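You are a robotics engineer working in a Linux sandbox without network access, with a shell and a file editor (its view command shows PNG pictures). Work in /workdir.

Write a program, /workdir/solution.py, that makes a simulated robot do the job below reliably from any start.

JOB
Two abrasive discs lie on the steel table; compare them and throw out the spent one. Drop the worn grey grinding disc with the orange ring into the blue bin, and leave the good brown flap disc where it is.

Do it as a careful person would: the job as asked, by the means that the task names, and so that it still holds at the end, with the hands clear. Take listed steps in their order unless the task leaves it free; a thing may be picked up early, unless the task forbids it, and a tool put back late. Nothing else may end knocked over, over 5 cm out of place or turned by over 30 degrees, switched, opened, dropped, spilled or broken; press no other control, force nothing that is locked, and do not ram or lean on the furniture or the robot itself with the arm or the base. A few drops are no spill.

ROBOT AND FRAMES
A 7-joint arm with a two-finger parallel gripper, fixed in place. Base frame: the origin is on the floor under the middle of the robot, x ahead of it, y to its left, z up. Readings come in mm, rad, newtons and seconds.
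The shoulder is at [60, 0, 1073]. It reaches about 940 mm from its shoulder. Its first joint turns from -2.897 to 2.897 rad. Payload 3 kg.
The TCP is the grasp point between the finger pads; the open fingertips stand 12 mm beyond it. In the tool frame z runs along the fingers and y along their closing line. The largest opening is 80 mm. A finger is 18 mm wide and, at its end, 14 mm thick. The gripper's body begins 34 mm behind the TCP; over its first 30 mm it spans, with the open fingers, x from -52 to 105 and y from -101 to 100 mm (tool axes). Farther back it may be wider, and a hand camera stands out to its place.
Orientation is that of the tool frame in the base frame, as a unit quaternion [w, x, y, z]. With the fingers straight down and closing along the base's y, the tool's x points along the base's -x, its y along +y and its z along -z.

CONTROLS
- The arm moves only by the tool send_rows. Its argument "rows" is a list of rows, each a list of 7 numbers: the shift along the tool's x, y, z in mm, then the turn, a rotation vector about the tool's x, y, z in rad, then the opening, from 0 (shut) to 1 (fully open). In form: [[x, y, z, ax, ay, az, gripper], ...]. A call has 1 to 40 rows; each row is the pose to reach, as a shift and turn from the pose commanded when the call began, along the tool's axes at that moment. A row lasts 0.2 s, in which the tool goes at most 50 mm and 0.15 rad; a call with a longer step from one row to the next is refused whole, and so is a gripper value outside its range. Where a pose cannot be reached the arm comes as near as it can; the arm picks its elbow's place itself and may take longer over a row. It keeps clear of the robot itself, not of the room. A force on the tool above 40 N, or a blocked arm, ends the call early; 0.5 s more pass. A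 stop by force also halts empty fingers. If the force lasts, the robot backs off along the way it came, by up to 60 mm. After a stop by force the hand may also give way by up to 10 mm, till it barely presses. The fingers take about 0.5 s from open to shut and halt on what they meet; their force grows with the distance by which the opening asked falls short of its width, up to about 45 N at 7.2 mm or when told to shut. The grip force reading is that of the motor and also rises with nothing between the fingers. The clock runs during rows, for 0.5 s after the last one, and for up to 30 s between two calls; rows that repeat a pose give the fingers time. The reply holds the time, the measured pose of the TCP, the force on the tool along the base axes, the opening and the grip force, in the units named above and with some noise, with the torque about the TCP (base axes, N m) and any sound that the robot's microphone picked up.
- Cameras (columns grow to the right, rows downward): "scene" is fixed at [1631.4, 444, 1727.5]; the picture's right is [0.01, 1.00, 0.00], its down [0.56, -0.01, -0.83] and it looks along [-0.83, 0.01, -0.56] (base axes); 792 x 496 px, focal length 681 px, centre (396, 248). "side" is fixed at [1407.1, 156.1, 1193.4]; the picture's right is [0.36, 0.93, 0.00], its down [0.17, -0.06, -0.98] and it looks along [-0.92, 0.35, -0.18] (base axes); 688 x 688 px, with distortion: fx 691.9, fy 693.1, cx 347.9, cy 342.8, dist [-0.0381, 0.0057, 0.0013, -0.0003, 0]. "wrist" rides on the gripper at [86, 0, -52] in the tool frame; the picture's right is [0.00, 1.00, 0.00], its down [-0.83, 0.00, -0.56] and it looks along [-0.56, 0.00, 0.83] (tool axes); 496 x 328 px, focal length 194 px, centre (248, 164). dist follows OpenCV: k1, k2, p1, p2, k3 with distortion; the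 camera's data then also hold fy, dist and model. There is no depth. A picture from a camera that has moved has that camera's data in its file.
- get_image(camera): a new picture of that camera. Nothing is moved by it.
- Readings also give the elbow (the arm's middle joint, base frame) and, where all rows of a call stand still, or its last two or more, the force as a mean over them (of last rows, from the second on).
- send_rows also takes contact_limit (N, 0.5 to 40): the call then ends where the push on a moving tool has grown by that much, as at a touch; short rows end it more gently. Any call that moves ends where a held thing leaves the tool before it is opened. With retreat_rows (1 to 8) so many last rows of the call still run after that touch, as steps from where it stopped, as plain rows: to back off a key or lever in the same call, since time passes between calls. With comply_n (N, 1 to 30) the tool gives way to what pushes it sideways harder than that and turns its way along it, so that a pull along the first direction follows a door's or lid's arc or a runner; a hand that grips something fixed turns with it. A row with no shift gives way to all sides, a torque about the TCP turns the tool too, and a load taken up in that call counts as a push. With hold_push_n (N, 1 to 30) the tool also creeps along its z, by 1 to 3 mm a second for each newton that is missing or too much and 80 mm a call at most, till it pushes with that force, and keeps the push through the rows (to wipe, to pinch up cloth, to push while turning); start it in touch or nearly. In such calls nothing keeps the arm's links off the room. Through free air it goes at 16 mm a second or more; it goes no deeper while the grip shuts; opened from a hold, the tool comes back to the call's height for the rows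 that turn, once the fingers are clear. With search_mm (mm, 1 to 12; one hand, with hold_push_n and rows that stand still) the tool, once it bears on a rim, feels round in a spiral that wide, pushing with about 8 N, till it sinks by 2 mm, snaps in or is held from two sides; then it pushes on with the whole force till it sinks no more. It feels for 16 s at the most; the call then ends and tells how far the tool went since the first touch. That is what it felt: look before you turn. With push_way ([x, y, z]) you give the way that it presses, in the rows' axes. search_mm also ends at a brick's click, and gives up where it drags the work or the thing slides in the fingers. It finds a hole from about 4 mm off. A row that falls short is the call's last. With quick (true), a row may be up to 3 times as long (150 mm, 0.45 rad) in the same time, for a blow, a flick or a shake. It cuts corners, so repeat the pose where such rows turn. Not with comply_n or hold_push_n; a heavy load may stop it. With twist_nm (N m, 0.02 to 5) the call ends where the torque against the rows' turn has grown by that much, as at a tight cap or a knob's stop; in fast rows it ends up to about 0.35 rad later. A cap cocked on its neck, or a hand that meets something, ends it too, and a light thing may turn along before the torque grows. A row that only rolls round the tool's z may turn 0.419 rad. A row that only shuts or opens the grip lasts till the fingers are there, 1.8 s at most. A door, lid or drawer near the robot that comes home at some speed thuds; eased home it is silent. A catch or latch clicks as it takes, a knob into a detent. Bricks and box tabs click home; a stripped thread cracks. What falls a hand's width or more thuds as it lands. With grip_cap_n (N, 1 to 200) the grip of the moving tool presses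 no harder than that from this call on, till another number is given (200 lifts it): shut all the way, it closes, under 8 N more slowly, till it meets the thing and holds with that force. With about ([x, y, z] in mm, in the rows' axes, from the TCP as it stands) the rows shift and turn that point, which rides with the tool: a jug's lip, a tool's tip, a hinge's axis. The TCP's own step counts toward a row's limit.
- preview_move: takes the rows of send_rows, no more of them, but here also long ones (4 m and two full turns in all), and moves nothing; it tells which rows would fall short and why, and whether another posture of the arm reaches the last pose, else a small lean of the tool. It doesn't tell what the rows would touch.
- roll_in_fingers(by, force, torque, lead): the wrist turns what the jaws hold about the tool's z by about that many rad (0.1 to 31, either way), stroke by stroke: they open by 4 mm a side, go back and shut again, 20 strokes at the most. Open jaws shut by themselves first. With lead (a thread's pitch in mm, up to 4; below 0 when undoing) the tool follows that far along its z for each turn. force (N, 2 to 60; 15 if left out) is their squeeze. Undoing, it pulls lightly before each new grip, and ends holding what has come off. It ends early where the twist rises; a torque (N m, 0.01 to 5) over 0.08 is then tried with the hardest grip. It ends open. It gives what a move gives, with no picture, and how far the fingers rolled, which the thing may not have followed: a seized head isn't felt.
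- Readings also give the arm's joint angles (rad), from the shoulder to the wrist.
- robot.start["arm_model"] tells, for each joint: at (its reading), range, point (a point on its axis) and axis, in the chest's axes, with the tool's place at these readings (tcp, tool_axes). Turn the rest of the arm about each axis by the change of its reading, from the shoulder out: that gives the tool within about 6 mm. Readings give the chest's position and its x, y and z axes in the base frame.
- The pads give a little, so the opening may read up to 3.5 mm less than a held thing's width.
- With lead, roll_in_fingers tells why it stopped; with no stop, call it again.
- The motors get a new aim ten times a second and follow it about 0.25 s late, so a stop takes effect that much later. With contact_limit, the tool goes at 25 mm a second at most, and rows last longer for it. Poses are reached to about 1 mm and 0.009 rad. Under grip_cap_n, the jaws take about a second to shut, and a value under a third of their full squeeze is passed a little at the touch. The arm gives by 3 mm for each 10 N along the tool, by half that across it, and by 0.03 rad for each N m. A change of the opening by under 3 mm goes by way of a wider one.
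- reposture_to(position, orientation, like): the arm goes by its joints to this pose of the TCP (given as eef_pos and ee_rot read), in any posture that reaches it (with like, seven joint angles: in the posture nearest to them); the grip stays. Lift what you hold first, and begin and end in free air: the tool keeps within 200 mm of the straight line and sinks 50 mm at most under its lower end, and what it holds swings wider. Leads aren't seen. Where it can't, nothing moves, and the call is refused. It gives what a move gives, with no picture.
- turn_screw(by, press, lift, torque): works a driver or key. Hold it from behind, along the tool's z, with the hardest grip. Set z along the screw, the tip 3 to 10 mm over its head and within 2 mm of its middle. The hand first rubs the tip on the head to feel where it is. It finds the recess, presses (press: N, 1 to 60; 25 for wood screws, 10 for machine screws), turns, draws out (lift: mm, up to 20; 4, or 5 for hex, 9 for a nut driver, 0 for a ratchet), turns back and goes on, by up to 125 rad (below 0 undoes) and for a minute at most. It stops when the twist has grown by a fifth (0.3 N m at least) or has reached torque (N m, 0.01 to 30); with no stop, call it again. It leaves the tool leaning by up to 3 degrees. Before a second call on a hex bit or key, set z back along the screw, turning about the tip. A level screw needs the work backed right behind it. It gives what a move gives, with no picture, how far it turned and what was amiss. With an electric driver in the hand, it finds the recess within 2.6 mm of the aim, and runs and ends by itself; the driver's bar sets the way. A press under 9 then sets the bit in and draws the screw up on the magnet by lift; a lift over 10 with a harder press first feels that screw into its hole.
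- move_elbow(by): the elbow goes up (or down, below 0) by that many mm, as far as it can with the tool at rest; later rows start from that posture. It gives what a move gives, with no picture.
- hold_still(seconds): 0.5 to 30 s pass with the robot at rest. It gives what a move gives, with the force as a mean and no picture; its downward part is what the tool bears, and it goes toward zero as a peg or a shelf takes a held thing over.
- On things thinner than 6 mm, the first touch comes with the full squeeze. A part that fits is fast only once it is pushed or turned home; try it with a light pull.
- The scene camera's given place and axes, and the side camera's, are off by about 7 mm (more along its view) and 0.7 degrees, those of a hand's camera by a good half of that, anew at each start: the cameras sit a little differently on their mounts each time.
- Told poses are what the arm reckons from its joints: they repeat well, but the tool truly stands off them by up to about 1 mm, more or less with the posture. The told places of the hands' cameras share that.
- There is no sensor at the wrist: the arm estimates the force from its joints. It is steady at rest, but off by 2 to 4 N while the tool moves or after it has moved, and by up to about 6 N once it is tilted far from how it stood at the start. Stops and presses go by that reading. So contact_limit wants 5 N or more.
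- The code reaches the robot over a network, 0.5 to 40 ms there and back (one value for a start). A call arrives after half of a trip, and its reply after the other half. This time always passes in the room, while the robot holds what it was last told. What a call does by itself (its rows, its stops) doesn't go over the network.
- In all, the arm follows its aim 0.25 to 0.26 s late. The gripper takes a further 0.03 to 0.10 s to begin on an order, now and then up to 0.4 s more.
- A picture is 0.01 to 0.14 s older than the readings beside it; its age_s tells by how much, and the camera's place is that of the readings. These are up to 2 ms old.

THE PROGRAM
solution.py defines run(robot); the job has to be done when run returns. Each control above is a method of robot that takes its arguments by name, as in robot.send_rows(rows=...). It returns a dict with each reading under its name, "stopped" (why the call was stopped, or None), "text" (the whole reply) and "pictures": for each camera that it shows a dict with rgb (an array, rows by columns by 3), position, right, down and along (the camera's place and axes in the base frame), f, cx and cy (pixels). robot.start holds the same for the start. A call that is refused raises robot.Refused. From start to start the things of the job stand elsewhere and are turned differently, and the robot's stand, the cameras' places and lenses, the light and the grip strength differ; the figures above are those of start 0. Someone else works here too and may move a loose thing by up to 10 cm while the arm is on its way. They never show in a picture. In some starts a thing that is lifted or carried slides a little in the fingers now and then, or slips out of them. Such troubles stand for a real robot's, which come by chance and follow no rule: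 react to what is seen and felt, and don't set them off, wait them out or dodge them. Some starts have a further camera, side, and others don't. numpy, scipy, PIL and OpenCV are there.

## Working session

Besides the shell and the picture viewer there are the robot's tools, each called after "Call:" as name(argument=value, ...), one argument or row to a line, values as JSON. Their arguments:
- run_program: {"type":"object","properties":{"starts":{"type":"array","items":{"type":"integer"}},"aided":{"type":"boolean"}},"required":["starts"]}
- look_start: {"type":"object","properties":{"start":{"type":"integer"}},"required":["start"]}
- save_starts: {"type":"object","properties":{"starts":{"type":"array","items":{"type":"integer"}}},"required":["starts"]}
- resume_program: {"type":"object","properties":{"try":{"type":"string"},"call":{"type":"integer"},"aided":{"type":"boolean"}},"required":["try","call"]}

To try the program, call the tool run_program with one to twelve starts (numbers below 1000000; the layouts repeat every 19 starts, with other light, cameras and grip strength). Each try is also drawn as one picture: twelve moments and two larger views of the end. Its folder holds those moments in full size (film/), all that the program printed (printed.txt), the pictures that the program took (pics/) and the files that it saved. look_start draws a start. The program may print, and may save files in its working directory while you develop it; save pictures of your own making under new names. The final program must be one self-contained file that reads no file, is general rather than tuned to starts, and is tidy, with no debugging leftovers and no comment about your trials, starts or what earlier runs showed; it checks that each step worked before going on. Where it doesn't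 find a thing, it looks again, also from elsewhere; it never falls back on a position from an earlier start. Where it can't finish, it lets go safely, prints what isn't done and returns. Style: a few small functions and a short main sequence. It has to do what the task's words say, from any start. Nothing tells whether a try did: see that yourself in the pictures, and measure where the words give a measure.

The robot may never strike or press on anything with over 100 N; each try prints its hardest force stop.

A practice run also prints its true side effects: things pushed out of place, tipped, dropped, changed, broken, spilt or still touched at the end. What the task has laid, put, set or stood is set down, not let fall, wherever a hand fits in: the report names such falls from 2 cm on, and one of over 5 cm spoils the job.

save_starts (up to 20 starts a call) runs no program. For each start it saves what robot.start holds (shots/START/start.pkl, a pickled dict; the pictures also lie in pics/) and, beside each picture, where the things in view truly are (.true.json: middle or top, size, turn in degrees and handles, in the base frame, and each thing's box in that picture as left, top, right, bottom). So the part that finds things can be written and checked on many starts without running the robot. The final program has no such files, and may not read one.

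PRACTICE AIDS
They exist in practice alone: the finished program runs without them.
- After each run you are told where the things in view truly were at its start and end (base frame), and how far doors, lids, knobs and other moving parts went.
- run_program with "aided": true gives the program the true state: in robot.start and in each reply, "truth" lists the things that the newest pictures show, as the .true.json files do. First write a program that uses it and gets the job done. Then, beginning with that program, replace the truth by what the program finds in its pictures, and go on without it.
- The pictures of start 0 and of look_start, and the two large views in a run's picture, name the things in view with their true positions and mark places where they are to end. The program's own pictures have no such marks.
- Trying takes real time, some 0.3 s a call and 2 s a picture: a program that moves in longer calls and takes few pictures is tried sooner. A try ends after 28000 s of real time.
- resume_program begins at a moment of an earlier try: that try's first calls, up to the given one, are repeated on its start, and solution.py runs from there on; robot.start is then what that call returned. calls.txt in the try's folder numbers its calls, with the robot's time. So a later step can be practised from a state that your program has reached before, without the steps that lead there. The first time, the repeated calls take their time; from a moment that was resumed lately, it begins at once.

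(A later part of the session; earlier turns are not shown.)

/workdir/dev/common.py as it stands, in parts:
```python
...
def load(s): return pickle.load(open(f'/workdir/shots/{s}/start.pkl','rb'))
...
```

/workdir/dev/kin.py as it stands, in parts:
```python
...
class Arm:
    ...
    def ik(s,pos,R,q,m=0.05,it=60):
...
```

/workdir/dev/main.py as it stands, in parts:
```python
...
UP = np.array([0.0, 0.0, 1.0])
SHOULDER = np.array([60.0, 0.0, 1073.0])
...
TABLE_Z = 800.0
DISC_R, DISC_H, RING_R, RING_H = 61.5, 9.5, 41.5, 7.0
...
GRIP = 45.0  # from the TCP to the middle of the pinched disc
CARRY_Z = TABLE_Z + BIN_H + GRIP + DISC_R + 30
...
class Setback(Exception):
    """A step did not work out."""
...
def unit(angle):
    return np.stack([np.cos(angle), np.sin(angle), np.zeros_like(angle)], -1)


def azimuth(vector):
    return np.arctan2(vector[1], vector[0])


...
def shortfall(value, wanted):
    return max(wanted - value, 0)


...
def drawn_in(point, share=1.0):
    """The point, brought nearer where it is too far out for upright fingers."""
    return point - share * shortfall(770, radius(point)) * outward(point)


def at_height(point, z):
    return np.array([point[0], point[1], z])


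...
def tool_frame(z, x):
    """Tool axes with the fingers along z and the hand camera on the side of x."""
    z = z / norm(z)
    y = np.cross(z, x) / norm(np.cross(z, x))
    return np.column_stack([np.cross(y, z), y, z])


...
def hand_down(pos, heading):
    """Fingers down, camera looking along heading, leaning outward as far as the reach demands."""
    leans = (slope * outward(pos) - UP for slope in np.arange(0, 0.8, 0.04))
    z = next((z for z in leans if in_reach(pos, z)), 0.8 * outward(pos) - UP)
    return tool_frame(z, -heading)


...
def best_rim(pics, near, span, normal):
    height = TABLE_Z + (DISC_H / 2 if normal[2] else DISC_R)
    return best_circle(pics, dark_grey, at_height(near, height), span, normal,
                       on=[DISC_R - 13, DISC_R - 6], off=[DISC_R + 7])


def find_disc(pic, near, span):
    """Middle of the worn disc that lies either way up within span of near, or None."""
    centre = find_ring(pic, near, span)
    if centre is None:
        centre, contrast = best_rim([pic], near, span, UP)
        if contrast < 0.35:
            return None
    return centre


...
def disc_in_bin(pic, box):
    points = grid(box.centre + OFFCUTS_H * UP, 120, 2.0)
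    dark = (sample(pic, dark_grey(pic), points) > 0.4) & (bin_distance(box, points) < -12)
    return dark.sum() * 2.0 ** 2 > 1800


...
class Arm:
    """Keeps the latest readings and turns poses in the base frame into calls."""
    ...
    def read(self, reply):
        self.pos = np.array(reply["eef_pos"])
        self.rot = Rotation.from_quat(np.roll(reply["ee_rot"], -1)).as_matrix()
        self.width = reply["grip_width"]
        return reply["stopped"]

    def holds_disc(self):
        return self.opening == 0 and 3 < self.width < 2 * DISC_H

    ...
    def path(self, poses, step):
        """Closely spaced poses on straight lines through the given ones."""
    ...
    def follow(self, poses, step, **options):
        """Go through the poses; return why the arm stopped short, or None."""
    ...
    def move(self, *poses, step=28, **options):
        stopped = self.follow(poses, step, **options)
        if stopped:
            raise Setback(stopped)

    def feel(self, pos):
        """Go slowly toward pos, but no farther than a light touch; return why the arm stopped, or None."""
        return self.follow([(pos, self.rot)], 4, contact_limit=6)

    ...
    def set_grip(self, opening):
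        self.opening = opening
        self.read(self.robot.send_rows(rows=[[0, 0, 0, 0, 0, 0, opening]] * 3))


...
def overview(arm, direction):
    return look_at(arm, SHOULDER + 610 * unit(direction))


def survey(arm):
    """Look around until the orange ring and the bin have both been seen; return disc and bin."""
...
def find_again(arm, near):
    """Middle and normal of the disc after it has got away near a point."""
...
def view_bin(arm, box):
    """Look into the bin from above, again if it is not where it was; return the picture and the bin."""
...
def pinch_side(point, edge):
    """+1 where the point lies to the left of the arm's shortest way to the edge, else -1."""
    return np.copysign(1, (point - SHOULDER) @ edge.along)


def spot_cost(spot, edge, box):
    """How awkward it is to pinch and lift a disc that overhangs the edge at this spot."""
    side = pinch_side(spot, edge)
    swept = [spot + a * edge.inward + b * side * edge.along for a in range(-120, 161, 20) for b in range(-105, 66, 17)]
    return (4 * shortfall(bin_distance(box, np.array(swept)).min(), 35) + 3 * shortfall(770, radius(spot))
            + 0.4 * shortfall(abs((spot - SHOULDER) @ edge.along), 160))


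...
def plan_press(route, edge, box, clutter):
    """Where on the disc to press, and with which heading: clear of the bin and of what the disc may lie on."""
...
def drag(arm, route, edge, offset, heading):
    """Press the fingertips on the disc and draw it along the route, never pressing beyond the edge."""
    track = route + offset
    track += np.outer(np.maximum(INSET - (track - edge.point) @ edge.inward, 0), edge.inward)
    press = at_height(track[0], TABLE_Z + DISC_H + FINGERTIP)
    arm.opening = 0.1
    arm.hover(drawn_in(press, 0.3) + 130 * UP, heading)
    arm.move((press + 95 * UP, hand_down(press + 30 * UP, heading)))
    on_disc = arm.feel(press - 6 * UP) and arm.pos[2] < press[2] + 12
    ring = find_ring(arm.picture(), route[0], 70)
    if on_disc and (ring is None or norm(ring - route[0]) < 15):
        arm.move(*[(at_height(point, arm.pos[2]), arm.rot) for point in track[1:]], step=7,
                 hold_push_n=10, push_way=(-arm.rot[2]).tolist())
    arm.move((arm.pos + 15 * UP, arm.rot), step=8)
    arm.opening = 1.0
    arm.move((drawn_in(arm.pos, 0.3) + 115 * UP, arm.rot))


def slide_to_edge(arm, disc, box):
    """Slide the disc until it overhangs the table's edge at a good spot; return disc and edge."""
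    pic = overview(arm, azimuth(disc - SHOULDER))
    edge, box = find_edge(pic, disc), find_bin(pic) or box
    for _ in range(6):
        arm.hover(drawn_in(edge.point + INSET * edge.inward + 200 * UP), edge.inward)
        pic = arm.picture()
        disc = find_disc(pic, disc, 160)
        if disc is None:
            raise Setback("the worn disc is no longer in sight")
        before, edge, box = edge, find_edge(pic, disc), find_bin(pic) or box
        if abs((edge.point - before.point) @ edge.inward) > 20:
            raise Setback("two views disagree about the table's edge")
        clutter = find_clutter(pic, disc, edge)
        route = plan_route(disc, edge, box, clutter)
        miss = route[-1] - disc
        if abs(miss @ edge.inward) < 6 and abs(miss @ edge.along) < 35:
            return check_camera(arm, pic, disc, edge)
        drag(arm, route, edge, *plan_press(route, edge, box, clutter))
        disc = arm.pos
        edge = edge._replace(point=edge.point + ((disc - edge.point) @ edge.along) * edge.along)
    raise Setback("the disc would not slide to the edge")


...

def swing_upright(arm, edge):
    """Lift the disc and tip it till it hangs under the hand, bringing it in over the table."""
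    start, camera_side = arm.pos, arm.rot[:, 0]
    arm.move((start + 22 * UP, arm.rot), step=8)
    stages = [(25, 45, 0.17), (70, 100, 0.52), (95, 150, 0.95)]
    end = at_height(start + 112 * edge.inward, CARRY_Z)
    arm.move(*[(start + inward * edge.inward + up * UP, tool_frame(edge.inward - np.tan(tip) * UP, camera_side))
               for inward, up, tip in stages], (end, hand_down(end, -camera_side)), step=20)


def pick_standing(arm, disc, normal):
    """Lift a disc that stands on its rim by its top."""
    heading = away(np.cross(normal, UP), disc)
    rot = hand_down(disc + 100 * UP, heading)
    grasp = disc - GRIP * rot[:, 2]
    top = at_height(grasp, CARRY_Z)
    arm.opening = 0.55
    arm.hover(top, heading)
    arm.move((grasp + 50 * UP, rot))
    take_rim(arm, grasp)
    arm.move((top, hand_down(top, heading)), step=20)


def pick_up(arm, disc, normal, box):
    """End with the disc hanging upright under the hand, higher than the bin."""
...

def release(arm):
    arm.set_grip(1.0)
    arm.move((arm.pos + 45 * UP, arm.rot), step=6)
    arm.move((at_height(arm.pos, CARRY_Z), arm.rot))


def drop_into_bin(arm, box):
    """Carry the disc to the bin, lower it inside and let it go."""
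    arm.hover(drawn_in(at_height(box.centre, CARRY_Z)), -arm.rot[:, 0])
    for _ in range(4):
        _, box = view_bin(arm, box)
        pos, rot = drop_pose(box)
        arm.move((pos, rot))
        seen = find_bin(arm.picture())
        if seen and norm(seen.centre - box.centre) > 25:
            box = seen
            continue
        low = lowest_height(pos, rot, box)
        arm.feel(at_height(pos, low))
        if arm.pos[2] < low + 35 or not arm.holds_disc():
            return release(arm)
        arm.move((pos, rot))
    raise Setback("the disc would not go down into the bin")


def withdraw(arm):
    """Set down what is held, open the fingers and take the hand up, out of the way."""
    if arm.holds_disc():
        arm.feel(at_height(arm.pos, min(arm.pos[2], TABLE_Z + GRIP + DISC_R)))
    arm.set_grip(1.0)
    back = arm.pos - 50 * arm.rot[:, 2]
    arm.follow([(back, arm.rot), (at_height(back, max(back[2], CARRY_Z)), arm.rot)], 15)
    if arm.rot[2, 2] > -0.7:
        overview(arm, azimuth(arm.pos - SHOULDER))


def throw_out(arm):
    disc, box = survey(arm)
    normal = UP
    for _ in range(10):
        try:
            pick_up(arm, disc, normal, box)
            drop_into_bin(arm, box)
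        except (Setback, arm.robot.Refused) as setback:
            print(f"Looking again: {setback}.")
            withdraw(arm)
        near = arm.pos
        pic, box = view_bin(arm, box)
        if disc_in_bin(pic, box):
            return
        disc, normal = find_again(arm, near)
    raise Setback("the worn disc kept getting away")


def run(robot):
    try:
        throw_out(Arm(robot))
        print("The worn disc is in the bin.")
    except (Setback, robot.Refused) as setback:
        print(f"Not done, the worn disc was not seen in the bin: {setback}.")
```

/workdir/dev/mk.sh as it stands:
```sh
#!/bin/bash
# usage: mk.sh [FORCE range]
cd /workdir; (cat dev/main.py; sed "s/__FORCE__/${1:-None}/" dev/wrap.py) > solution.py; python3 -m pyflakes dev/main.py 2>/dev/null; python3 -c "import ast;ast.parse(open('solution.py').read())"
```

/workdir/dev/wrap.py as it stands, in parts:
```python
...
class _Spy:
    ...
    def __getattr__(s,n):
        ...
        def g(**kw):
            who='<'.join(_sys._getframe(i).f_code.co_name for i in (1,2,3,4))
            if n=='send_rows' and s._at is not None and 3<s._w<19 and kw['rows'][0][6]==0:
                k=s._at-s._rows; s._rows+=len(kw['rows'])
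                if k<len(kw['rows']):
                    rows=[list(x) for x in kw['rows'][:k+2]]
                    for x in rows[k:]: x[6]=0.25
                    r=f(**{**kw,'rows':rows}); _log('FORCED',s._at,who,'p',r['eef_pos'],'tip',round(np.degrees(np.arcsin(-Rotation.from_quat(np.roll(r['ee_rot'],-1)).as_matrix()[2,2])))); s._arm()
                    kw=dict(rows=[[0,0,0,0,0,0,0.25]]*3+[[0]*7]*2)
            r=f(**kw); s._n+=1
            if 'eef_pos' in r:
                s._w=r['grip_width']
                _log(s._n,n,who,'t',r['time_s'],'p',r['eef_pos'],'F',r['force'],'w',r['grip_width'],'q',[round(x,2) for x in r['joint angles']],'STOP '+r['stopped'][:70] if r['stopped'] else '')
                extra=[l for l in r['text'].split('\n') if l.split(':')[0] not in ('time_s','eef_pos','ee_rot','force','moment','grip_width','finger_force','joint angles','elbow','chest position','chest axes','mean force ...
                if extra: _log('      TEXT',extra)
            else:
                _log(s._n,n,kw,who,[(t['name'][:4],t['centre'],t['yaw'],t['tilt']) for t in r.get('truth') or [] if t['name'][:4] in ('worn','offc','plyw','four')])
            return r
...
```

```bash
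cd /workdir; cat dev/kin.py; for d in runs/013* runs/009*; do grep -E "swing_upright" $d/log.txt | grep -v FORCED | awk -v d=$d '{print d, $0}' | sed -E 's/ g<[^ ]*//; s/F \[[^]]*\]//' | cut -c1-150 | head -2; done
```

```text
import numpy as np
from scipy.spatial.transform import Rotation as Rot
class Arm:
    def __init__(s,st):
        m=st['arm_model']; s.at=np.array(m['at']); s.rng=np.array(m['range']); s.p=np.array(m['point'])+st['chest position']
        s.a=np.array(m['axis']); s.a/=np.linalg.norm(s.a,axis=1)[:,None]
        s.tcp=np.array(m['tcp'])+st['chest position']; s.R=Rot.from_matrix(np.array(m['tool_axes']).T).as_matrix()
    def fk(s,q):
        R=np.eye(3);t=np.zeros(3);P=[];A=[]
        Rs=Rot.from_rotvec(s.a*(q-s.at)[:,None]).as_matrix()
        for p,a,Ri in zip(s.p,s.a,Rs):
            P.append(R@p+t);A.append(R@a)
            t=t+R@(p-Ri@p);R=R@Ri
        return R@s.tcp+t,R@s.R,np.array(P),np.array(A)
    def ik(s,pos,R,q,m=0.05,it=60):
        q=np.array(q,float)
        for i in range(it):
            p,Rc,P,A=s.fk(q)
            e=np.r_[(pos-p)/300,Rot.from_matrix(R@Rc.T).as_rotvec()]
            if np.linalg.norm(e)<1e-3: return q
            J=np.vstack([np.cross(A,p-P).T/300,A.T])
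            d=J.T@np.linalg.solve(J@J.T+1e-3*np.eye(6),e)
            d*=min(1,0.4/abs(d).max())
            q=np.clip(q+d,s.rng[:,0]+m,s.rng[:,1]-m)
        return None
runs/013_start0 24 send_rows t 43.6 p [268.4, 644.0, 826.4]  w 9.4 q [1.55, 0.77, -0.13, 2.01, -2.44, 1.23, 1.41] 
runs/013_start0 25 send_rows t 48.0 p [346.1, 723.6, 1061.9]  w 9.4 q [0.95, 0.82, 0.46, 0.94, -0.35, 1.35, -1.04] 
runs/013_start1 33 send_rows t 59.1 p [211.4, 630.0, 825.8]  w 9.4 q [1.65, 0.74, -0.12, 2.09, -2.33, 1.29, 1.4] 
runs/013_start1 34 send_rows t 64.9 p [291.0, 710.1, 1062.0]  w 0.0 q [1.0, 0.73, 0.42, 1.07, -0.28, 1.39, -0.98] 
runs/013_start12 24 send_rows t 42.9 p [268.0, 499.7, 826.4]  w 9.2 q [1.57, 0.59, -0.15, 2.47, -2.48, 1.45, 1.59] 
runs/013_start12 25 send_rows t 47.4 p [347.2, 577.8, 1062.2]  w 9.2 q [0.99, 0.3, 0.13, 1.7, -0.04, 1.14, -1.22] 
runs/013_start14 24 send_rows t 43.8 p [222.5, 618.8, 827.5]  w 9.3 q [1.76, 0.74, -0.25, 2.11, -2.3, 1.25, 1.46] 
runs/013_start14 25 send_rows t 48.2 p [302.3, 698.7, 1060.7]  w 9.3 q [1.02, 0.69, 0.34, 1.12, -0.21, 1.37, -1.02] 
runs/013_start15 24 send_rows t 43.2 p [333.4, 512.5, 826.8]  w 9.5 q [1.43, 0.63, -0.18, 2.38, -2.63, 1.39, 1.59] 
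runs/013_start15 25 send_rows t 48.2 p [412.7, 592.8, 1061.0]  w 9.5 q [0.63, 0.5, 0.51, 1.46, -0.26, 1.24, -1.18] 
runs/013_start16 25 send_rows t 53.1 p [372.0, 540.3, 826.7]  w 9.1 q [1.36, 0.68, -0.18, 2.25, -2.7, 1.31, 1.57] 
runs/013_start16 26 send_rows t 58.3 p [451.7, 618.8, 1062.7]  w 9.1 q [0.61, 0.69, 0.6, 1.19, -0.38, 1.36, -1.18] 
runs/013_start2 26 send_rows t 42.9 p [244.6, 593.6, 826.4]  w 9.5 q [1.61, 0.7, -0.13, 2.19, -2.4, 1.33, 1.47] 
runs/013_start2 27 send_rows t 47.2 p [309.4, 657.9, 944.8]  w 0.0 q [1.27, 0.47, -0.12, 1.92, -1.15, 0.23, -0.1] 
runs/013_start3 24 send_rows t 43.4 p [166.7, 677.2, 826.3]  w 9.5 q [1.72, 0.82, -0.11, 1.92, -2.21, 1.25, 1.3] 
runs/013_start3 25 send_rows t 47.9 p [247.1, 755.9, 1061.7]  w 9.5 q [1.07, 0.84, 0.5, 0.92, -0.38, 1.38, -0.88] 
runs/013_start4 33 send_rows t 72.5 p [205.2, 704.1, 826.1]  w 9.3 q [1.65, 0.87, -0.13, 1.81, -2.28, 1.18, 1.29] 
runs/013_start4 34 send_rows t 76.6 p [283.7, 782.1, 1062.3]  w 9.3 q [0.98, 0.84, 0.56, 1.01, -0.47, 1.12, -0.9] 
runs/013_start5 24 send_rows t 43.7 p [334.3, 504.1, 826.7]  w 9.2 q [1.42, 0.62, -0.18, 2.4, -2.64, 1.41, 1.6] 
runs/013_start5 25 send_rows t 48.4 p [401.6, 572.0, 956.0]  w 0.0 q [1.7, 0.79, -0.98, 1.57, -2.22, -0.57, 1.2] 
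runs/013_start6 24 send_rows t 45.3 p [303.3, 535.5, 827.1]  w 9.4 q [1.5, 0.64, -0.16, 2.34, -2.56, 1.37, 1.56] 
runs/013_start6 25 send_rows t 51.6 p [382.2, 614.3, 1061.4]  w 0.0 q [0.85, 0.48, 0.3, 1.44, -0.14, 1.24, -1.2] 
runs/013_start8 24 send_rows t 44.9 p [113.0, 652.0, 827.2]  w 9.4 q [1.82, 0.78, -0.1, 2.0, -2.12, 1.31, 1.29] 
runs/013_start8 25 send_rows t 49.2 p [192.7, 730.9, 1061.3]  w 9.4 q [1.11, 0.71, 0.46, 1.11, -0.3, 1.37, -0.82] 
runs/009_start0 24 send_rows t 42.6 p [267.0, 643.8, 826.3]  w 9.4 q [1.56, 0.77, -0.14, 2.01, -2.43, 1.22, 1.42] 
runs/009_start0 25 send_rows t 47.0 p [322.6, 700.3, 1062.5]  w 9.4 q [0.95, 0.73, 0.43, 1.07, -0.29, 1.39, -1.03] 
runs/009_start1 26 send_rows t 60.2 p [209.3, 631.4, 826.6]  w 9.4 q [1.66, 0.74, -0.12, 2.08, -2.32, 1.29, 1.4] 
runs/009_start1 27 send_rows t 64.5 p [266.1, 689.1, 1061.4]  w 9.4 q [0.99, 0.6, 0.4, 1.29, -0.23, 1.3, -0.96] 
runs/009_start10 28 send_rows t 46.6 p [288.1, 555.6, 827.2]  w 9.5 q [1.52, 0.66, -0.15, 2.29, -2.51, 1.35, 1.52] 
runs/009_start10 29 send_rows t 51.0 p [346.3, 611.3, 1061.1]  w 9.5 q [0.94, 0.41, 0.24, 1.55, -0.1, 1.2, -1.16] 
runs/009_start11 24 send_rows t 42.7 p [375.6, 538.5, 826.5]  w 9.4 q [1.36, 0.68, -0.19, 2.25, -2.71, 1.32, 1.58] 
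runs/009_start11 25 send_rows t 47.8 p [431.8, 593.6, 1062.3]  w 9.4 q [0.59, 0.55, 0.56, 1.4, -0.3, 1.27, -1.19] 
runs/009_start13 26 send_rows t 46.4 p [234.1, 605.1, 826.9]  w 9.2 q [1.62, 0.71, -0.13, 2.16, -2.37, 1.3, 1.44] 
runs/009_start13 27 send_rows t 50.8 p [291.2, 661.2, 1061.7]  w 9.2 q [0.97, 0.51, 0.35, 1.41, -0.18, 1.25, -1.02] 
runs/009_start14 24 send_rows t 43.3 p [221.9, 620.0, 826.6]  w 9.3 q [1.76, 0.74, -0.24, 2.11, -2.31, 1.24, 1.46] 
runs/009_start14 25 send_rows t 47.4 p [277.2, 673.6, 1041.8]  w 0.0 q [1.06, 0.47, 0.27, 1.54, -0.21, 1.05, -0.97] STOP stopped in row 18: the held t
runs/009_start15 24 send_rows t 42.7 p [333.3, 510.6, 826.9]  w 9.5 q [1.42, 0.62, -0.18, 2.38, -2.64, 1.38, 1.59] 
runs/009_start15 25 send_rows t 47.7 p [390.3, 567.7, 1061.6]  w 9.5 q [0.68, 0.36, 0.43, 1.64, -0.17, 1.17, -1.21] 
runs/009_start16 25 send_rows t 53.7 p [372.2, 541.3, 826.6]  w 9.5 q [1.37, 0.68, -0.2, 2.24, -2.7, 1.32, 1.58] 
runs/009_start16 26 send_rows t 58.9 p [429.4, 598.0, 1061.9]  w 9.1 q [0.59, 0.57, 0.58, 1.38, -0.31, 1.29, -1.18] 
runs/009_start17 24 send_rows t 44.9 p [324.9, 510.4, 827.1]  w 9.4 q [1.46, 0.62, -0.19, 2.39, -2.63, 1.4, 1.6] 
runs/009_start17 25 send_rows t 49.6 p [381.2, 565.6, 1062.1]  w 9.4 q [0.92, 0.32, 0.15, 1.67, -0.05, 1.15, -1.28] 
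runs/009_start4 33 send_rows t 67.7 p [205.6, 700.5, 826.8]  w 9.3 q [1.65, 0.86, -0.12, 1.82, -2.28, 1.19, 1.29] 
runs/009_start4 34 send_rows t 71.9 p [263.2, 755.6, 1062.0]  w 9.3 q [1.02, 0.81, 0.52, 1.0, -0.39, 1.29, -0.89] 
```

```bash
cd /workdir; cat > dev/t9.py <<'E'
import sys,pickle,glob,numpy as np
sys.path.insert(0,'/workdir/dev')
import kin,main as M
from main import *
np.set_printoptions(precision=2,suppress=True,linewidth=200)
st=pickle.load(open(sorted(glob.glob('/workdir/shots/*/start.pkl'))[0],'rb'))
K=kin.Arm(st)
inward=unit(np.pi/4);along=unit(3*np.pi/4)
def sim(depth,al,stages,endyaw):
    side=np.sign(al)
    start=at_height(SHOULDER+(depth-20)*inward+al*along,826)
    level=tool_frame(inward,-side*along)
    q=K.ik(start,level,[azimuth(start-SHOULDER)+0.4*side,0.6,-0.15*side,2.2,-2.4*side,1.3,1.4*side])
    if q is None: return 'noik'
    class A: pos=start; rot=level
    def frame(tip,yaw):
        return tool_frame(unit(np.pi/4-side*yaw)-np.tan(tip)*UP,-side*unit(3*np.pi/4-side*yaw))
    end=at_height(start+112*inward,CARRY_Z)
    poses=[(start+i*inward+u*UP,frame(t,y)) for i,u,t,y in stages]+[(end,hand_down(end,side*unit(3*np.pi/4-side*endyaw)))]
    Q=[q]
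    for p,R in M.Arm.path(A,poses,4):
        q=K.ik(p,R,q)
        if q is None: return 'fail'
        Q.append(q)
    Q=np.array(Q)
    return 'min q6 %.2f maxq5 %.2f'%(Q[:,5].min(),abs(Q[:,4]).max())+str(Q[-1][[2,4,5,6]])
for name,stg,ey in [('v2',[(22,45,.17,0),(45,100,.52,0),(65,160,.95,0)],0),('now',[(25,45,.17,0),(70,100,.52,0),(95,150,.95,0)],0),
   ('yaw.5',[(25,45,.17,0.1),(70,100,.52,0.35),(95,150,.95,0.5)],0),('yaw.5e',[(25,45,.17,0.1),(70,100,.52,0.35),(95,150,.95,0.5)],0.3),('yaw.4all',[(25,45,.17,0.1),(70,100,.52,0.35),(95,150,.95,0.4)],0.4)]:
    print(name)
    for depth in (520,570,625):
        print('  ',depth,' | '.join(f'{al}: '+sim(depth,al,stg,ey) for al in (60,160,400,-100)))
E
python3 dev/t9.py
```

```text
v2
   520 60: fail | 160: min q6 0.03 maxq5 2.67[-0.2   0.06  1.13 -1.35] | 400: min q6 0.43 maxq5 2.16[ 0.32 -0.19  1.33 -0.9 ] | -100: fail
   570 60: noik | 160: fail | 400: min q6 0.42 maxq5 2.22[ 0.4  -0.29  1.34 -0.92] | -100: fail
   625 60: noik | 160: fail | 400: min q6 0.42 maxq5 2.26[ 0.5  -0.42  1.15 -0.93] | -100: fail
now
   520 60: fail | 160: min q6 -0.07 maxq5 2.68[-0.04  0.01  1.13 -1.32] | 400: min q6 0.42 maxq5 2.16[ 0.38 -0.23  1.34 -0.88] | -100: fail
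   570 60: noik | 160: fail | 400: min q6 0.41 maxq5 2.22[ 0.45 -0.33  1.34 -0.9 ] | -100: fail
   625 60: noik | 160: fail | 400: min q6 0.41 maxq5 2.26[ 0.54 -0.46  1.16 -0.92] | -100: fail
yaw.5
   520 60: min q6 0.29 maxq5 2.81[-0.15  0.04  1.11 -1.5 ] | 160: min q6 0.46 maxq5 2.58[ 0.03 -0.01  1.13 -1.31] | 400: min q6 0.84 maxq5 2.16[ 0.43 -0.27  1.34 -0.87] | -100: min q6 0.36 maxq5 2.72[ 0.06 -0.01  1.12  1.42]
   570 60: noik | 160: min q6 0.44 maxq5 2.64[ 0.21 -0.09  1.21 -1.28] | 400: min q6 0.84 maxq5 2.21[ 0.51 -0.38  1.35 -0.89] | -100: min q6 0.33 maxq5 2.77[-0.14  0.06  1.19  1.39]
   625 60: noik | 160: min q6 0.42 maxq5 2.69[ 0.34 -0.21  1.35 -1.25] | 400: min q6 0.82 maxq5 2.26[ 0.6  -0.51  1.17 -0.9 ] | -100: min q6 0.31 maxq5 2.81[-0.29  0.17  1.31  1.35]
yaw.5e
   520 60: min q6 0.29 maxq5 2.81[-0.18  0.04  1.11 -1.2 ] | 160: min q6 0.46 maxq5 2.58[ 0.01 -0.    1.13 -1.01] | 400: min q6 0.84 maxq5 2.16[ 0.39 -0.24  1.34 -0.58] | -100: min q6 0.36 maxq5 2.72[ 0.08 -0.02  1.12  1.12]
   570 60: noik | 160: min q6 0.44 maxq5 2.64[ 0.17 -0.07  1.21 -0.99] | 400: min q6 0.84 maxq5 2.21[ 0.47 -0.34  1.34 -0.6 ] | -100: min q6 0.33 maxq5 2.77[-0.1   0.04  1.19  1.1 ]
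   625 60: noik | 160: min q6 0.42 maxq5 2.69[ 0.3  -0.18  1.34 -0.97] | 400: min q6 0.82 maxq5 2.26[ 0.57 -0.48  1.16 -0.61] | -100: min q6 0.31 maxq5 2.81[-0.24  0.14  1.31  1.06]
yaw.4all
   520 60: min q6 0.23 maxq5 2.81[-0.18  0.04  1.11 -1.1 ] | 160: min q6 0.39 maxq5 2.58[-0.    0.    1.13 -0.92] | 400: min q6 0.80 maxq5 2.16[ 0.37 -0.23  1.34 -0.49] | -100: min q6 0.30 maxq5 2.72[ 0.09 -0.02  1.12  1.02]
   570 60: noik | 160: min q6 0.38 maxq5 2.64[ 0.16 -0.07  1.21 -0.89] | 400: min q6 0.81 maxq5 2.21[ 0.45 -0.33  1.34 -0.5 ] | -100: min q6 0.28 maxq5 2.77[-0.1   0.04  1.19  1.  ]
   625 60: noik | 160: min q6 0.38 maxq5 2.69[ 0.29 -0.18  1.34 -0.87] | 400: min q6 0.82 maxq5 2.26[ 0.55 -0.47  1.16 -0.52] | -100: min q6 0.27 maxq5 2.81[-0.24  0.14  1.31  0.96]
```

```bash
cd /workdir; sed -n 158,228p runs/010_start3/log.txt | cut -c1-250
```

```text
95 get_image {'camera': 'wrist'} g<picture<view_bin<throw_out [('worn', [317.0, 843.0, 805.0], 105.0, 180), ('offc', [618.0, 373.0, 862.0], -154.0, 0), ('four', [581.0, 721.0, 803.0], 65.0, 0), ('plyw', [600.0, 365.0, 813.0], -179.0, 0), ('plyw', [60
       find_bin 0.1s Bin(centre=([616. , 376.3, 800. ]), angle=(2.018494886168624))
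       disc_in_bin 0.0s False
96 reposture_to g<reposture<look_at<find_again t 173.3 p [280.7, 627.8, 1129.9] F [3.0, 0.5, 1.0] w 79.7 q [1.2, 0.35, 0.04, 1.45, -0.01, 1.35, -0.82] 
97 get_image {'camera': 'wrist'} g<picture<look_at<find_again [('worn', [317.0, 843.0, 805.0], 105.0, 180), ('offc', [618.0, 373.0, 862.0], -154.0, 0), ('four', [581.0, 721.0, 803.0], 65.0, 0)]
98 reposture_to g<reposture<look_at<find_again t 175.1 p [193.2, 615.2, 1129.8] F [1.9, 1.9, 1.4] w 79.7 q [1.33, 0.22, 0.03, 1.63, -0.01, 1.29, 0.0] 
99 get_image {'camera': 'wrist'} g<picture<look_at<find_again [('worn', [317.0, 843.0, 805.0], 105.0, 180), ('offc', [618.0, 373.0, 862.0], -154.0, 0), ('four', [581.0, 721.0, 803.0], 65.0, 0)]
100 reposture_to g<reposture<look_at<find_again t 177.0 p [116.8, 663.6, 1129.8] F [2.1, 1.3, 2.6] w 79.7 q [1.46, 0.35, 0.03, 1.45, -0.02, 1.35, 0.83] 
101 get_image {'camera': 'wrist'} g<picture<look_at<find_again [('worn', [317.0, 843.0, 805.0], 105.0, 180), ('offc', [618.0, 373.0, 862.0], -154.0, 0), ('four', [581.0, 721.0, 803.0], 65.0, 0)]
       best_rim 0.1s (([316.5, 839.7, 804.8]), (0.8572113))
       best_rim 0.1s (([283. , 792.3, 861.5]), (0.3171066))
       best_rim 0.1s (([282. , 795.4, 861.5]), (0.31648624))
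       find_fallen 1.9s (([316.5, 839.7, 804.8]), ([0., 0., 1.]))
102 reposture_to g<reposture<look_at<overview t 180.8 p [200.4, 458.2, 1129.8] F [2.0, 2.3, 0.8] w 79.7 q [1.28, -0.24, -0.01, 2.19, -0.01, 1.2, 0.0] 
103 get_image {'camera': 'wrist'} g<picture<look_at<overview [('worn', [317.0, 843.0, 805.0], 105.0, 180), ('offc', [618.0, 373.0, 862.0], -154.0, 0), ('four', [581.0, 721.0, 803.0], 65.0, 0)]
       find_edge 0.3s Edge(inward=([0.7, 0.7, 0. ]), along=([-0.7,  0.7,  0. ]), point=([169.1, 694.3, 800. ]), extent=([-225.8,  217.8]))
       find_bin 0.1s Bin(centre=([611.7, 372.9, 800. ]), angle=(2.0267776019375874))
104 send_rows g<follow<move<hover t 184.3 p [186.1, 712.7, 999.5] F [1.4, 0.9, -0.9] w 79.7 q [1.35, 0.62, 0.06, 1.35, -0.04, 1.17, 0.63] 
105 get_image {'camera': 'wrist'} g<picture<slide_to_edge<pick_up [('worn', [317.0, 843.0, 805.0], 105.0, 180), ('offc', [618.0, 373.0, 862.0], -154.0, 0), ('four', [581.0, 721.0, 803.0], 65.0, 0)]
       best_circle 0.0s (([435.5, 888.2, 807. ]), (0.0062469877))
       best_rim 0.0s (([313.9, 840.5, 804.8]), (0.81364334))
       find_edge 0.3s Edge(inward=([0.7, 0.7, 0. ]), along=([-0.7,  0.7,  0. ]), point=([169.6, 699.2, 800. ]), extent=([-225.6,  225.6]))
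       find_bin 0.0s None
       find_clutter 0.0s 541
       plan_route 0.0s [[313.9 840.5 804.8] [313.9 840.5 804.8] [187.4 716.7 804.8]]
       plan_press 0.6s (([ -0.4, -40. ,   0. ]), ([-0.3, -1. ,  0. ]))
106 send_rows g<follow<move<hover t 191.9 p [272.9, 761.6, 965.5] F [-0.7, 1.4, 1.0] w 8.9 q [1.07, 0.93, 0.42, 1.0, -0.41, 1.2, -1.93] 
107 send_rows g<follow<move<hover t 195.1 p [307.7, 780.4, 952.0] F [-0.6, 0.8, -0.2] w 8.9 q [0.95, 1.02, 0.58, 0.97, -0.55, 1.08, -2.98] 
108 send_rows g<follow<move<drag t 196.2 p [312.7, 799.8, 916.0] F [-1.6, 1.9, -1.2] w 8.9 q [0.96, 1.07, 0.56, 0.99, -0.59, 0.89, -2.95] 
109 send_rows g<follow<feel<drag t 201.9 p [313.9, 800.9, 823.8] F [0.3, 0.4, 2.2] w 8.6 q [0.99, 1.23, 0.51, 0.93, -0.62, 0.79, -2.94] STOP stopped in row 26: the force on the tool changed by as much as was ask
110 get_image {'camera': 'wrist'} g<picture<drag<slide_to_edge [('worn', [317.0, 844.0, 805.0], 105.0, 180), ('offc', [618.0, 373.0, 862.0], -154.0, 0), ('four', [581.0, 721.0, 803.0], 65.0, 0)]
       best_circle 0.0s (([331.9, 847.5, 807. ]), (0.005190558))
       best_rim 0.0s (([318.6, 838.6, 804.8]), (0.9404828))
111 send_rows g<follow<move<drag t 207.2 p [208.0, 699.0, 823.7] F [3.4, 4.4, 9.5] w 8.4 q [0.93, 0.81, 0.46, 1.72, -0.77, 0.44, -2.57] 
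112 send_rows g<follow<move<drag t 208.4 p [207.3, 696.5, 832.9] F [1.6, -0.4, -0.7] w 8.9 q [0.91, 0.79, 0.47, 1.74, -0.76, 0.46, -2.58] 
113 send_rows g<follow<move<drag t 210.1 p [206.7, 696.7, 947.8] F [-1.1, 0.7, 0.3] w 79.4 q [0.8, 0.6, 0.64, 1.77, -0.62, 0.64, -2.69] 
114 send_rows g<follow<move<hover t 216.6 p [207.0, 697.0, 985.5] F [2.9, 2.1, 0.9] w 79.4 q [1.18, 0.6, 0.24, 1.45, -0.15, 1.11, -0.38] 
115 send_rows g<follow<move<hover t 219.8 p [207.3, 696.6, 1000.0] F [0.4, 2.2, 0.6] w 79.4 q [1.29, 0.58, 0.09, 1.43, -0.05, 1.14, 0.61] 
116 get_image {'camera': 'wrist'} g<picture<slide_to_edge<pick_up [('worn', [211.0, 740.0, 805.0], 104.0, 180), ('offc', [618.0, 373.0, 862.0], -154.0, 0), ('four', [581.0, 721.0, 803.0], 65.0, 0)]
       best_circle 0.0s (([223.7, 739.7, 807. ]), (0.004427751))
       best_rim 0.0s (([213.1, 740.6, 804.8]), (0.90098065))
       find_edge 0.3s Edge(inward=([0.7, 0.7, 0. ]), along=([-0.7,  0.7,  0. ]), point=([169.8, 697.7, 800. ]), extent=([-227.8,  211.8]))
       find_bin 0.0s None
       find_clutter 0.0s 318
       plan_route 0.0s [[213.1 740.6 804.8] [213.1 740.6 804.8] [187.6 715.3 804.8]]
       plan_press 0.1s (([0., 0., 0.]), ([0.7, 0.7, 0. ]))
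117 send_rows g<follow<move<hover t 221.8 p [212.5, 740.4, 951.4] F [0.9, -0.8, 1.7] w 7.3 q [1.31, 0.8, 0.09, 1.18, -0.07, 1.17, 0.62] 
118 send_rows g<follow<move<drag t 223.0 p [213.8, 740.5, 916.1] F [0.8, 2.0, 1.3] w 7.3 q [1.3, 0.83, 0.09, 1.21, -0.07, 1.1, 0.61] 
119 send_rows g<follow<feel<drag t 228.7 p [213.3, 740.5, 821.5] F [1.1, 0.2, 2.6] w 7.3 q [1.31, 0.97, 0.09, 1.22, -0.09, 0.95, 0.62] STOP stopped in row 26: the force on the tool changed by as much as was ask
120 get_image {'camera': 'wrist'} g<picture<drag<slide_to_edge []
       best_circle 0.0s (([214.1, 745.6, 807. ]), (0.0074315174))
       best_rim 0.0s (([209.6, 739.2, 804.8]), (0.9580487))
121 send_rows g<follow<move<drag t 230.8 p [189.2, 718.1, 821.7] F [7.7, 3.9, 10.8] w 7.3 q [1.32, 0.87, 0.09, 1.41, -0.1, 0.86, 0.66] 
122 send_rows g<follow<move<drag t 232.0 p [188.0, 715.6, 830.0] F [0.6, 1.3, 0.1] w 7.3 q [1.32, 0.85, 0.1, 1.42, -0.09, 0.87, 0.65] 
123 send_rows g<follow<move<drag t 233.7 p [187.8, 715.8, 944.6] F [0.8, 0.6, 1.1] w 79.9 q [1.31, 0.69, 0.12, 1.39, -0.08, 1.07, 0.65] 
124 send_rows g<follow<move<hover t 234.8 p [187.6, 715.5, 1000.5] F [0.6, 1.7, -0.5] w 79.9 q [1.3, 0.63, 0.12, 1.34, -0.08, 1.18, 0.65] 
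125 get_image {'camera': 'wrist'} g<picture<slide_to_edge<pick_up [('worn', [188.0, 717.0, 805.0], 97.0, 180), ('offc', [618.0, 373.0, 862.0], -154.0, 0), ('four', [581.0, 721.0, 803.0], 65.0, 0)]
       best_circle 0.0s (([199.8, 713.8, 807. ]), (0.006089814))
       best_rim 0.0s (([186.6, 716.9, 804.8]), (0.8481596))
       find_edge 0.3s Edge(inward=([0.7, 0.7, 0. ]), along=([-0.7,  0.7,  0. ]), point=([168.7, 699.5, 800. ]), extent=([-229.2,  229.2]))
       find_bin 0.0s None
       find_clutter 0.0s 248
       plan_route 0.0s [[186.6 716.9 804.8] [186.6 716.9 804.8] [186.6 716.9 804.8]]
126 send_rows g<follow<move<hover t 239.6 p [187.6, 715.9, 1000.4] F [1.9, 1.7, 0.4] w 79.9 q [1.12, 0.67, 0.39, 1.33, -0.26, 1.2, -0.83] 
127 get_image {'camera': 'wrist'} g<picture<check_camera<g [('worn', [188.0, 717.0, 805.0], 97.0, 180), ('offc', [618.0, 373.0, 862.0], -154.0, 0), ('four', [581.0, 721.0, 803.0], 65.0, 0)]
       best_circle 0.0s (([198.6, 714.9, 807. ]), (0.0078195175))
       best_rim 0.0s (([187.7, 717.2, 804.8]), (0.9216057))
       check_camera 0.0s (([187. , 717.6, 804.8]), Edge(inward=([0.7, 0.7, 0. ]), along=([-0.7,  0.7,  0. ]), point=([169.2, 700.1, 800. ]), extent=([-229.2,  229.2])))
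128 send_rows g<follow<move<pinch t 241.3 p [104.3, 636.6, 1000.1] F [0.7, 1.3, 1.6] w 79.9 q [1.09, 0.37, 0.46, 1.8, -0.2, 1.02, -0.72] 
129 reposture_to g<reposture<pinch<pick_up t 244.7 p [104.7, 636.7, 914.4] F [0.2, 0.4, -0.9] w 79.9 q [1.83, 0.53, -0.09, 2.15, -2.1, 1.28, 1.2] 
130 get_image {'camera': 'wrist'} g<picture<pinch<pick_up [('worn', [188.0, 717.0, 805.0], 97.0, 180), ('offc', [618.0, 373.0, 862.0], -154.0, 0), ('four', [581.0, 721.0, 803.0], 65.0, 0)]
```

```bash
cd /workdir; grep -n "^105 send_rows" runs/010_start14/log.txt | cut -c1-100; sed -n 168,205p runs/010_start14/log.txt | cut -c1-200
```

```text
199:105 send_rows g<follow<feel<drag t 214.5 p [461.1, 819.6, 902.4] F [0.7, -1.6, -1.3] w 7.4 q [1.
88 send_rows g<set_grip<withdraw<throw_out t 182.8 p [498.1, 654.4, 955.0] F [0.4, 0.0, -0.9] w 79.7 q [0.98, 0.92, -0.0, 0.98, 0.0, 1.21, 1.5] 
89 send_rows g<follow<withdraw<throw_out t 185.1 p [496.5, 652.6, 1062.0] F [0.9, 0.6, -1.4] w 79.7 q [0.98, 0.92, 0.0, 0.69, 0.0, 1.49, 1.5] 
90 send_rows g<follow<move<hover t 187.0 p [562.2, 503.3, 1072.8] F [0.3, 0.1, -0.5] w 79.7 q [0.82, 0.53, -0.04, 1.32, 0.02, 1.29, 1.36] 
91 get_image {'camera': 'wrist'} g<picture<view_bin<throw_out [('worn', [525.0, 663.0, 809.0], -104.0, 176), ('offc', [581.0, 489.0, 862.0], 147.0, 0), ('four', [580.0, 736.0, 804.0], 50.0, 0), ('plyw
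       find_bin 0.1s Bin(centre=([579.5, 492.2, 800. ]), angle=(0.99384358358608))
       disc_in_bin 0.0s False
92 reposture_to g<reposture<look_at<find_again t 190.8 p [510.7, 523.7, 1129.8] F [0.8, 0.3, -1.0] w 79.7 q [0.84, 0.44, 0.02, 1.31, -0.01, 1.39, -0.82] 
93 get_image {'camera': 'wrist'} g<picture<look_at<find_again [('worn', [525.0, 663.0, 809.0], -104.0, 176), ('offc', [581.0, 489.0, 862.0], 147.0, 0), ('four', [580.0, 736.0, 804.0], 50.0, 0), ('plyw
94 reposture_to g<reposture<look_at<find_again t 192.7 p [424.0, 545.0, 1130.2] F [0.9, 1.0, -0.6] w 79.7 q [0.99, 0.31, -0.0, 1.5, 0.0, 1.33, 0.0] 
95 get_image {'camera': 'wrist'} g<picture<look_at<find_again [('worn', [525.0, 663.0, 809.0], -104.0, 176), ('offc', [581.0, 489.0, 862.0], 147.0, 0), ('four', [580.0, 736.0, 804.0], 50.0, 0), ('plyw
96 reposture_to g<reposture<look_at<find_again t 194.5 p [371.2, 617.0, 1130.6] F [0.4, 0.1, -0.4] w 79.7 q [1.13, 0.45, -0.03, 1.3, 0.01, 1.4, 0.82] 
97 get_image {'camera': 'wrist'} g<picture<look_at<find_again [('worn', [525.0, 663.0, 809.0], -104.0, 176), ('offc', [581.0, 489.0, 862.0], 147.0, 0), ('four', [580.0, 736.0, 804.0], 50.0, 0), ('plyw
       best_rim 0.1s (([525.5, 665.8, 804.8]), (0.7243373))
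       find_fallen 1.9s (([525.5, 665.8, 804.8]), ([0., 0., 1.]))
98 reposture_to g<reposture<look_at<overview t 198.6 p [334.6, 393.2, 1130.1] F [0.1, 0.9, -0.4] w 79.7 q [0.93, -0.24, 0.03, 2.19, 0.01, 1.2, -0.01] 
99 get_image {'camera': 'wrist'} g<picture<look_at<overview [('worn', [525.0, 663.0, 809.0], -104.0, 176), ('offc', [581.0, 489.0, 862.0], 147.0, 0), ('four', [580.0, 736.0, 804.0], 50.0, 0), ('plyw',
       find_edge 0.3s Edge(inward=([0.7, 0.7, 0. ]), along=([-0.7,  0.7,  0. ]), point=([363.4, 501.2, 800. ]), extent=([-225.6,  225.6]))
       find_bin 0.1s Bin(centre=([578.9, 493.1, 800. ]), angle=(0.9944370062052936))
100 send_rows g<follow<move<hover t 201.3 p [381.8, 519.2, 999.5] F [-0.1, 0.5, -1.3] w 79.7 q [0.94, 0.26, 0.08, 1.92, -0.02, 0.96, 0.23] 
101 get_image {'camera': 'wrist'} g<picture<slide_to_edge<pick_up [('worn', [525.0, 663.0, 809.0], -104.0, 176), ('offc', [581.0, 489.0, 862.0], 147.0, 0), ('four', [580.0, 736.0, 804.0], 50.0, 0), ('
       best_circle 0.0s (([576.8, 732.8, 807. ]), (0.014000763))
       best_rim 0.0s (([464.2, 827.7, 804.8]), (0.49264002))
       find_edge 0.3s Edge(inward=([0.7, 0.7, 0. ]), along=([-0.7,  0.7,  0. ]), point=([252. , 614.2, 800. ]), extent=([-228.2,  140.2]))
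       find_bin 0.1s Bin(centre=([580.4, 492. , 800. ]), angle=(0.9829139154791053))
       find_clutter 0.0s 422
       plan_route 0.0s [[464.2 827.7 804.8] [464.2 827.7 804.8] [269.6 632.  804.8]]
       plan_press 0.7s (([0., 0., 0.]), ([-0.5, -0.9,  0. ]))
102 send_rows g<follow<move<hover t 209.1 p [430.0, 726.4, 962.3] F [0.2, 0.9, -1.1] w 7.4 q [0.89, 0.87, 0.36, 1.15, -0.5, 0.91, -2.06] 
103 send_rows g<follow<move<hover t 211.6 p [443.6, 787.0, 950.9] F [0.4, -0.4, -2.4] w 7.4 q [0.85, 1.1, 0.51, 0.93, -0.6, 0.72, -2.84] 
104 send_rows g<follow<move<drag t 212.8 p [460.8, 820.7, 921.5] F [0.2, 0.2, -1.7] w 7.4 q [1.06, 1.34, 0.16, 0.53, -0.19, 0.62, -3.01] 
      TEXT ['out of reach, approached as far as the arm can: row 3 (row 3: the arm is stretched; short by 9.0 mm and 0.017 rad)']
105 send_rows g<follow<feel<drag t 214.5 p [461.1, 819.6, 902.4] F [0.7, -1.6, -1.3] w 7.4 q [1.09, 1.4, 0.1, 0.46, -0.12, 0.63, -3.03] 
      TEXT ['out of reach, approached as far as the arm can: row 6 (row 6: the arm is stretched; short by 5.0 mm and 0.0 rad)']
106 get_image {'camera': 'wrist'} g<picture<drag<slide_to_edge [('worn', [525.0, 663.0, 809.0], -104.0, 176), ('offc', [581.0, 489.0, 862.0], 147.0, 0), ('four', [580.0, 736.0, 804.0], 50.0, 0), ('ply
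       best_circle 0.0s (([429.2, 820.7, 807. ]), (0.00037620182))
       best_rim 0.0s (([464.8, 825.1, 804.8]), (0.14520743))
107 send_rows g<follow<move<drag t 215.7 p [461.0, 820.2, 917.7] F [0.3, 0.0, -0.5] w 7.4 q [1.08, 1.33, 0.11, 0.56, -0.14, 0.61, -3.02] 
108 send_rows g<follow<move<drag t 217.4 p [442.5, 780.8, 1032.3] F [0.1, 0.5, -1.0] w 80.0 q [1.02, 0.84, 0.14, 1.15, -0.17, 0.5, -2.97] 
```

```bash
cd /workdir; python3 - <<'E'
s=open('dev/main.py').read()
def rep(a,b):
    global s
    assert s.count(a)==1,a
    s=s.replace(a,b)
old=s[s.index('def swing_upright'):s.index('def pick_standing')]
rep(old,'''def swing_upright(arm, edge):
    """Lift the disc and tip it till it hangs under the hand, bringing it in over the table.

    The fingers veer aside on the way, so that they never come into line with the forearm.
    """
    def stage(inward, up, tip, veer):
        way = unit(azimuth(edge.inward) - side * veer)
        return start + inward * edge.inward + up * UP, tool_frame(way - np.tan(tip) * UP, side * np.cross(way, UP))

    start, side = arm.pos, pinch_side(arm.pos, edge)
    end = at_height(start + 112 * edge.inward, CARRY_Z)
    arm.move(stage(0, 22, 0, 0), step=8)
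    arm.move(stage(25, 45, 0.17, 0.1), stage(70, 100, 0.52, 0.35), stage(95, 150, 0.95, 0.5),
             (end, hand_down(end, side * edge.along)), step=20)


''')
rep('''    """Middle of the worn disc that lies either way up within span of near, or None."""''','''    """Middle of the worn disc within span of near, or None; upside down it has to lie close by."""''')
rep('best_rim([pic], near, span, UP)','best_rim([pic], near, min(span, 50), UP)')
rep('''never pressing beyond the edge."""''','''never pressing beyond the edge.

    Returns where the disc should now lie.
    """''')
rep('''    arm.move((arm.pos + 15 * UP, arm.rot), step=8)
    arm.opening = 1.0
    arm.move((drawn_in(arm.pos, 0.3) + 115 * UP, arm.rot))
''','''    disc = arm.pos - offset
    arm.move((arm.pos + 15 * UP, arm.rot), step=8)
    arm.opening = 1.0
    arm.move((drawn_in(arm.pos, 0.3) + 115 * UP, arm.rot))
    return disc
''')
rep('''        drag(arm, route, edge, *plan_press(route, edge, box, clutter))
        disc = arm.pos
''','''        disc = drag(arm, route, edge, *plan_press(route, edge, box, clutter))
''')
rep('''            + 0.4 * shortfall(abs((spot - SHOULDER) @ edge.along), 160))''','''            + 0.4 * shortfall(aside, 160) + 3 * shortfall(aside, 110))''')
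rep('''    side = pinch_side(spot, edge)
    swept''','''    side, aside = pinch_side(spot, edge), abs((spot - SHOULDER) @ edge.along)
    swept''')
old=s[s.index('def release'):s.index('def drop_into_bin')]
rep(old,'''def release(arm):
    """Open the fingers, draw them slowly off the disc and lift the hand."""
    arm.set_grip(1.0)
    arm.follow([(arm.pos - 50 * arm.rot[:, 2], arm.rot)], 6)
    arm.follow([(at_height(arm.pos, max(arm.pos[2], CARRY_Z)), arm.rot)], 20)


''')
old=s[s.index('def withdraw'):s.index('def run(')]
rep(old,'''def withdraw(arm):
    """Set down what is held, let go and bring the arm back to its ordinary posture."""
    if arm.holds_disc():
        arm.feel(at_height(arm.pos, min(arm.pos[2], TABLE_Z + GRIP + DISC_R)))
    release(arm)
    overview(arm, azimuth(arm.pos - SHOULDER))


def throw_out(arm):
    disc, box = survey(arm)
    normal = UP
    for _ in range(10):
        try:
            pick_up(arm, disc, normal, box)
            drop_into_bin(arm, box)
            last = arm.pos
        except (Setback, arm.robot.Refused) as setback:
            print(f"Looking again: {setback}.")
            last = arm.pos
            withdraw(arm)
        pic, box = view_bin(arm, box)
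        if disc_in_bin(pic, box):
            return
        disc, normal = find_again(arm, last)
    raise Setback("the worn disc kept getting away")


''')
open('dev/main.py','w').write(s)
w=open('dev/wrap.py').read()
w=w.replace("np.arcsin(-Rotation.from_quat(np.roll(r['ee_rot'],-1)).as_matrix()[2,2])","np.arcsin(min(1,-Rotation.from_quat(np.roll(r['ee_rot'],-1)).as_matrix()[2,2]))")
open('dev/wrap.py','w').write(w)
E
dev/mk.sh "(7,38,3)"
```

```text
(no output)
```

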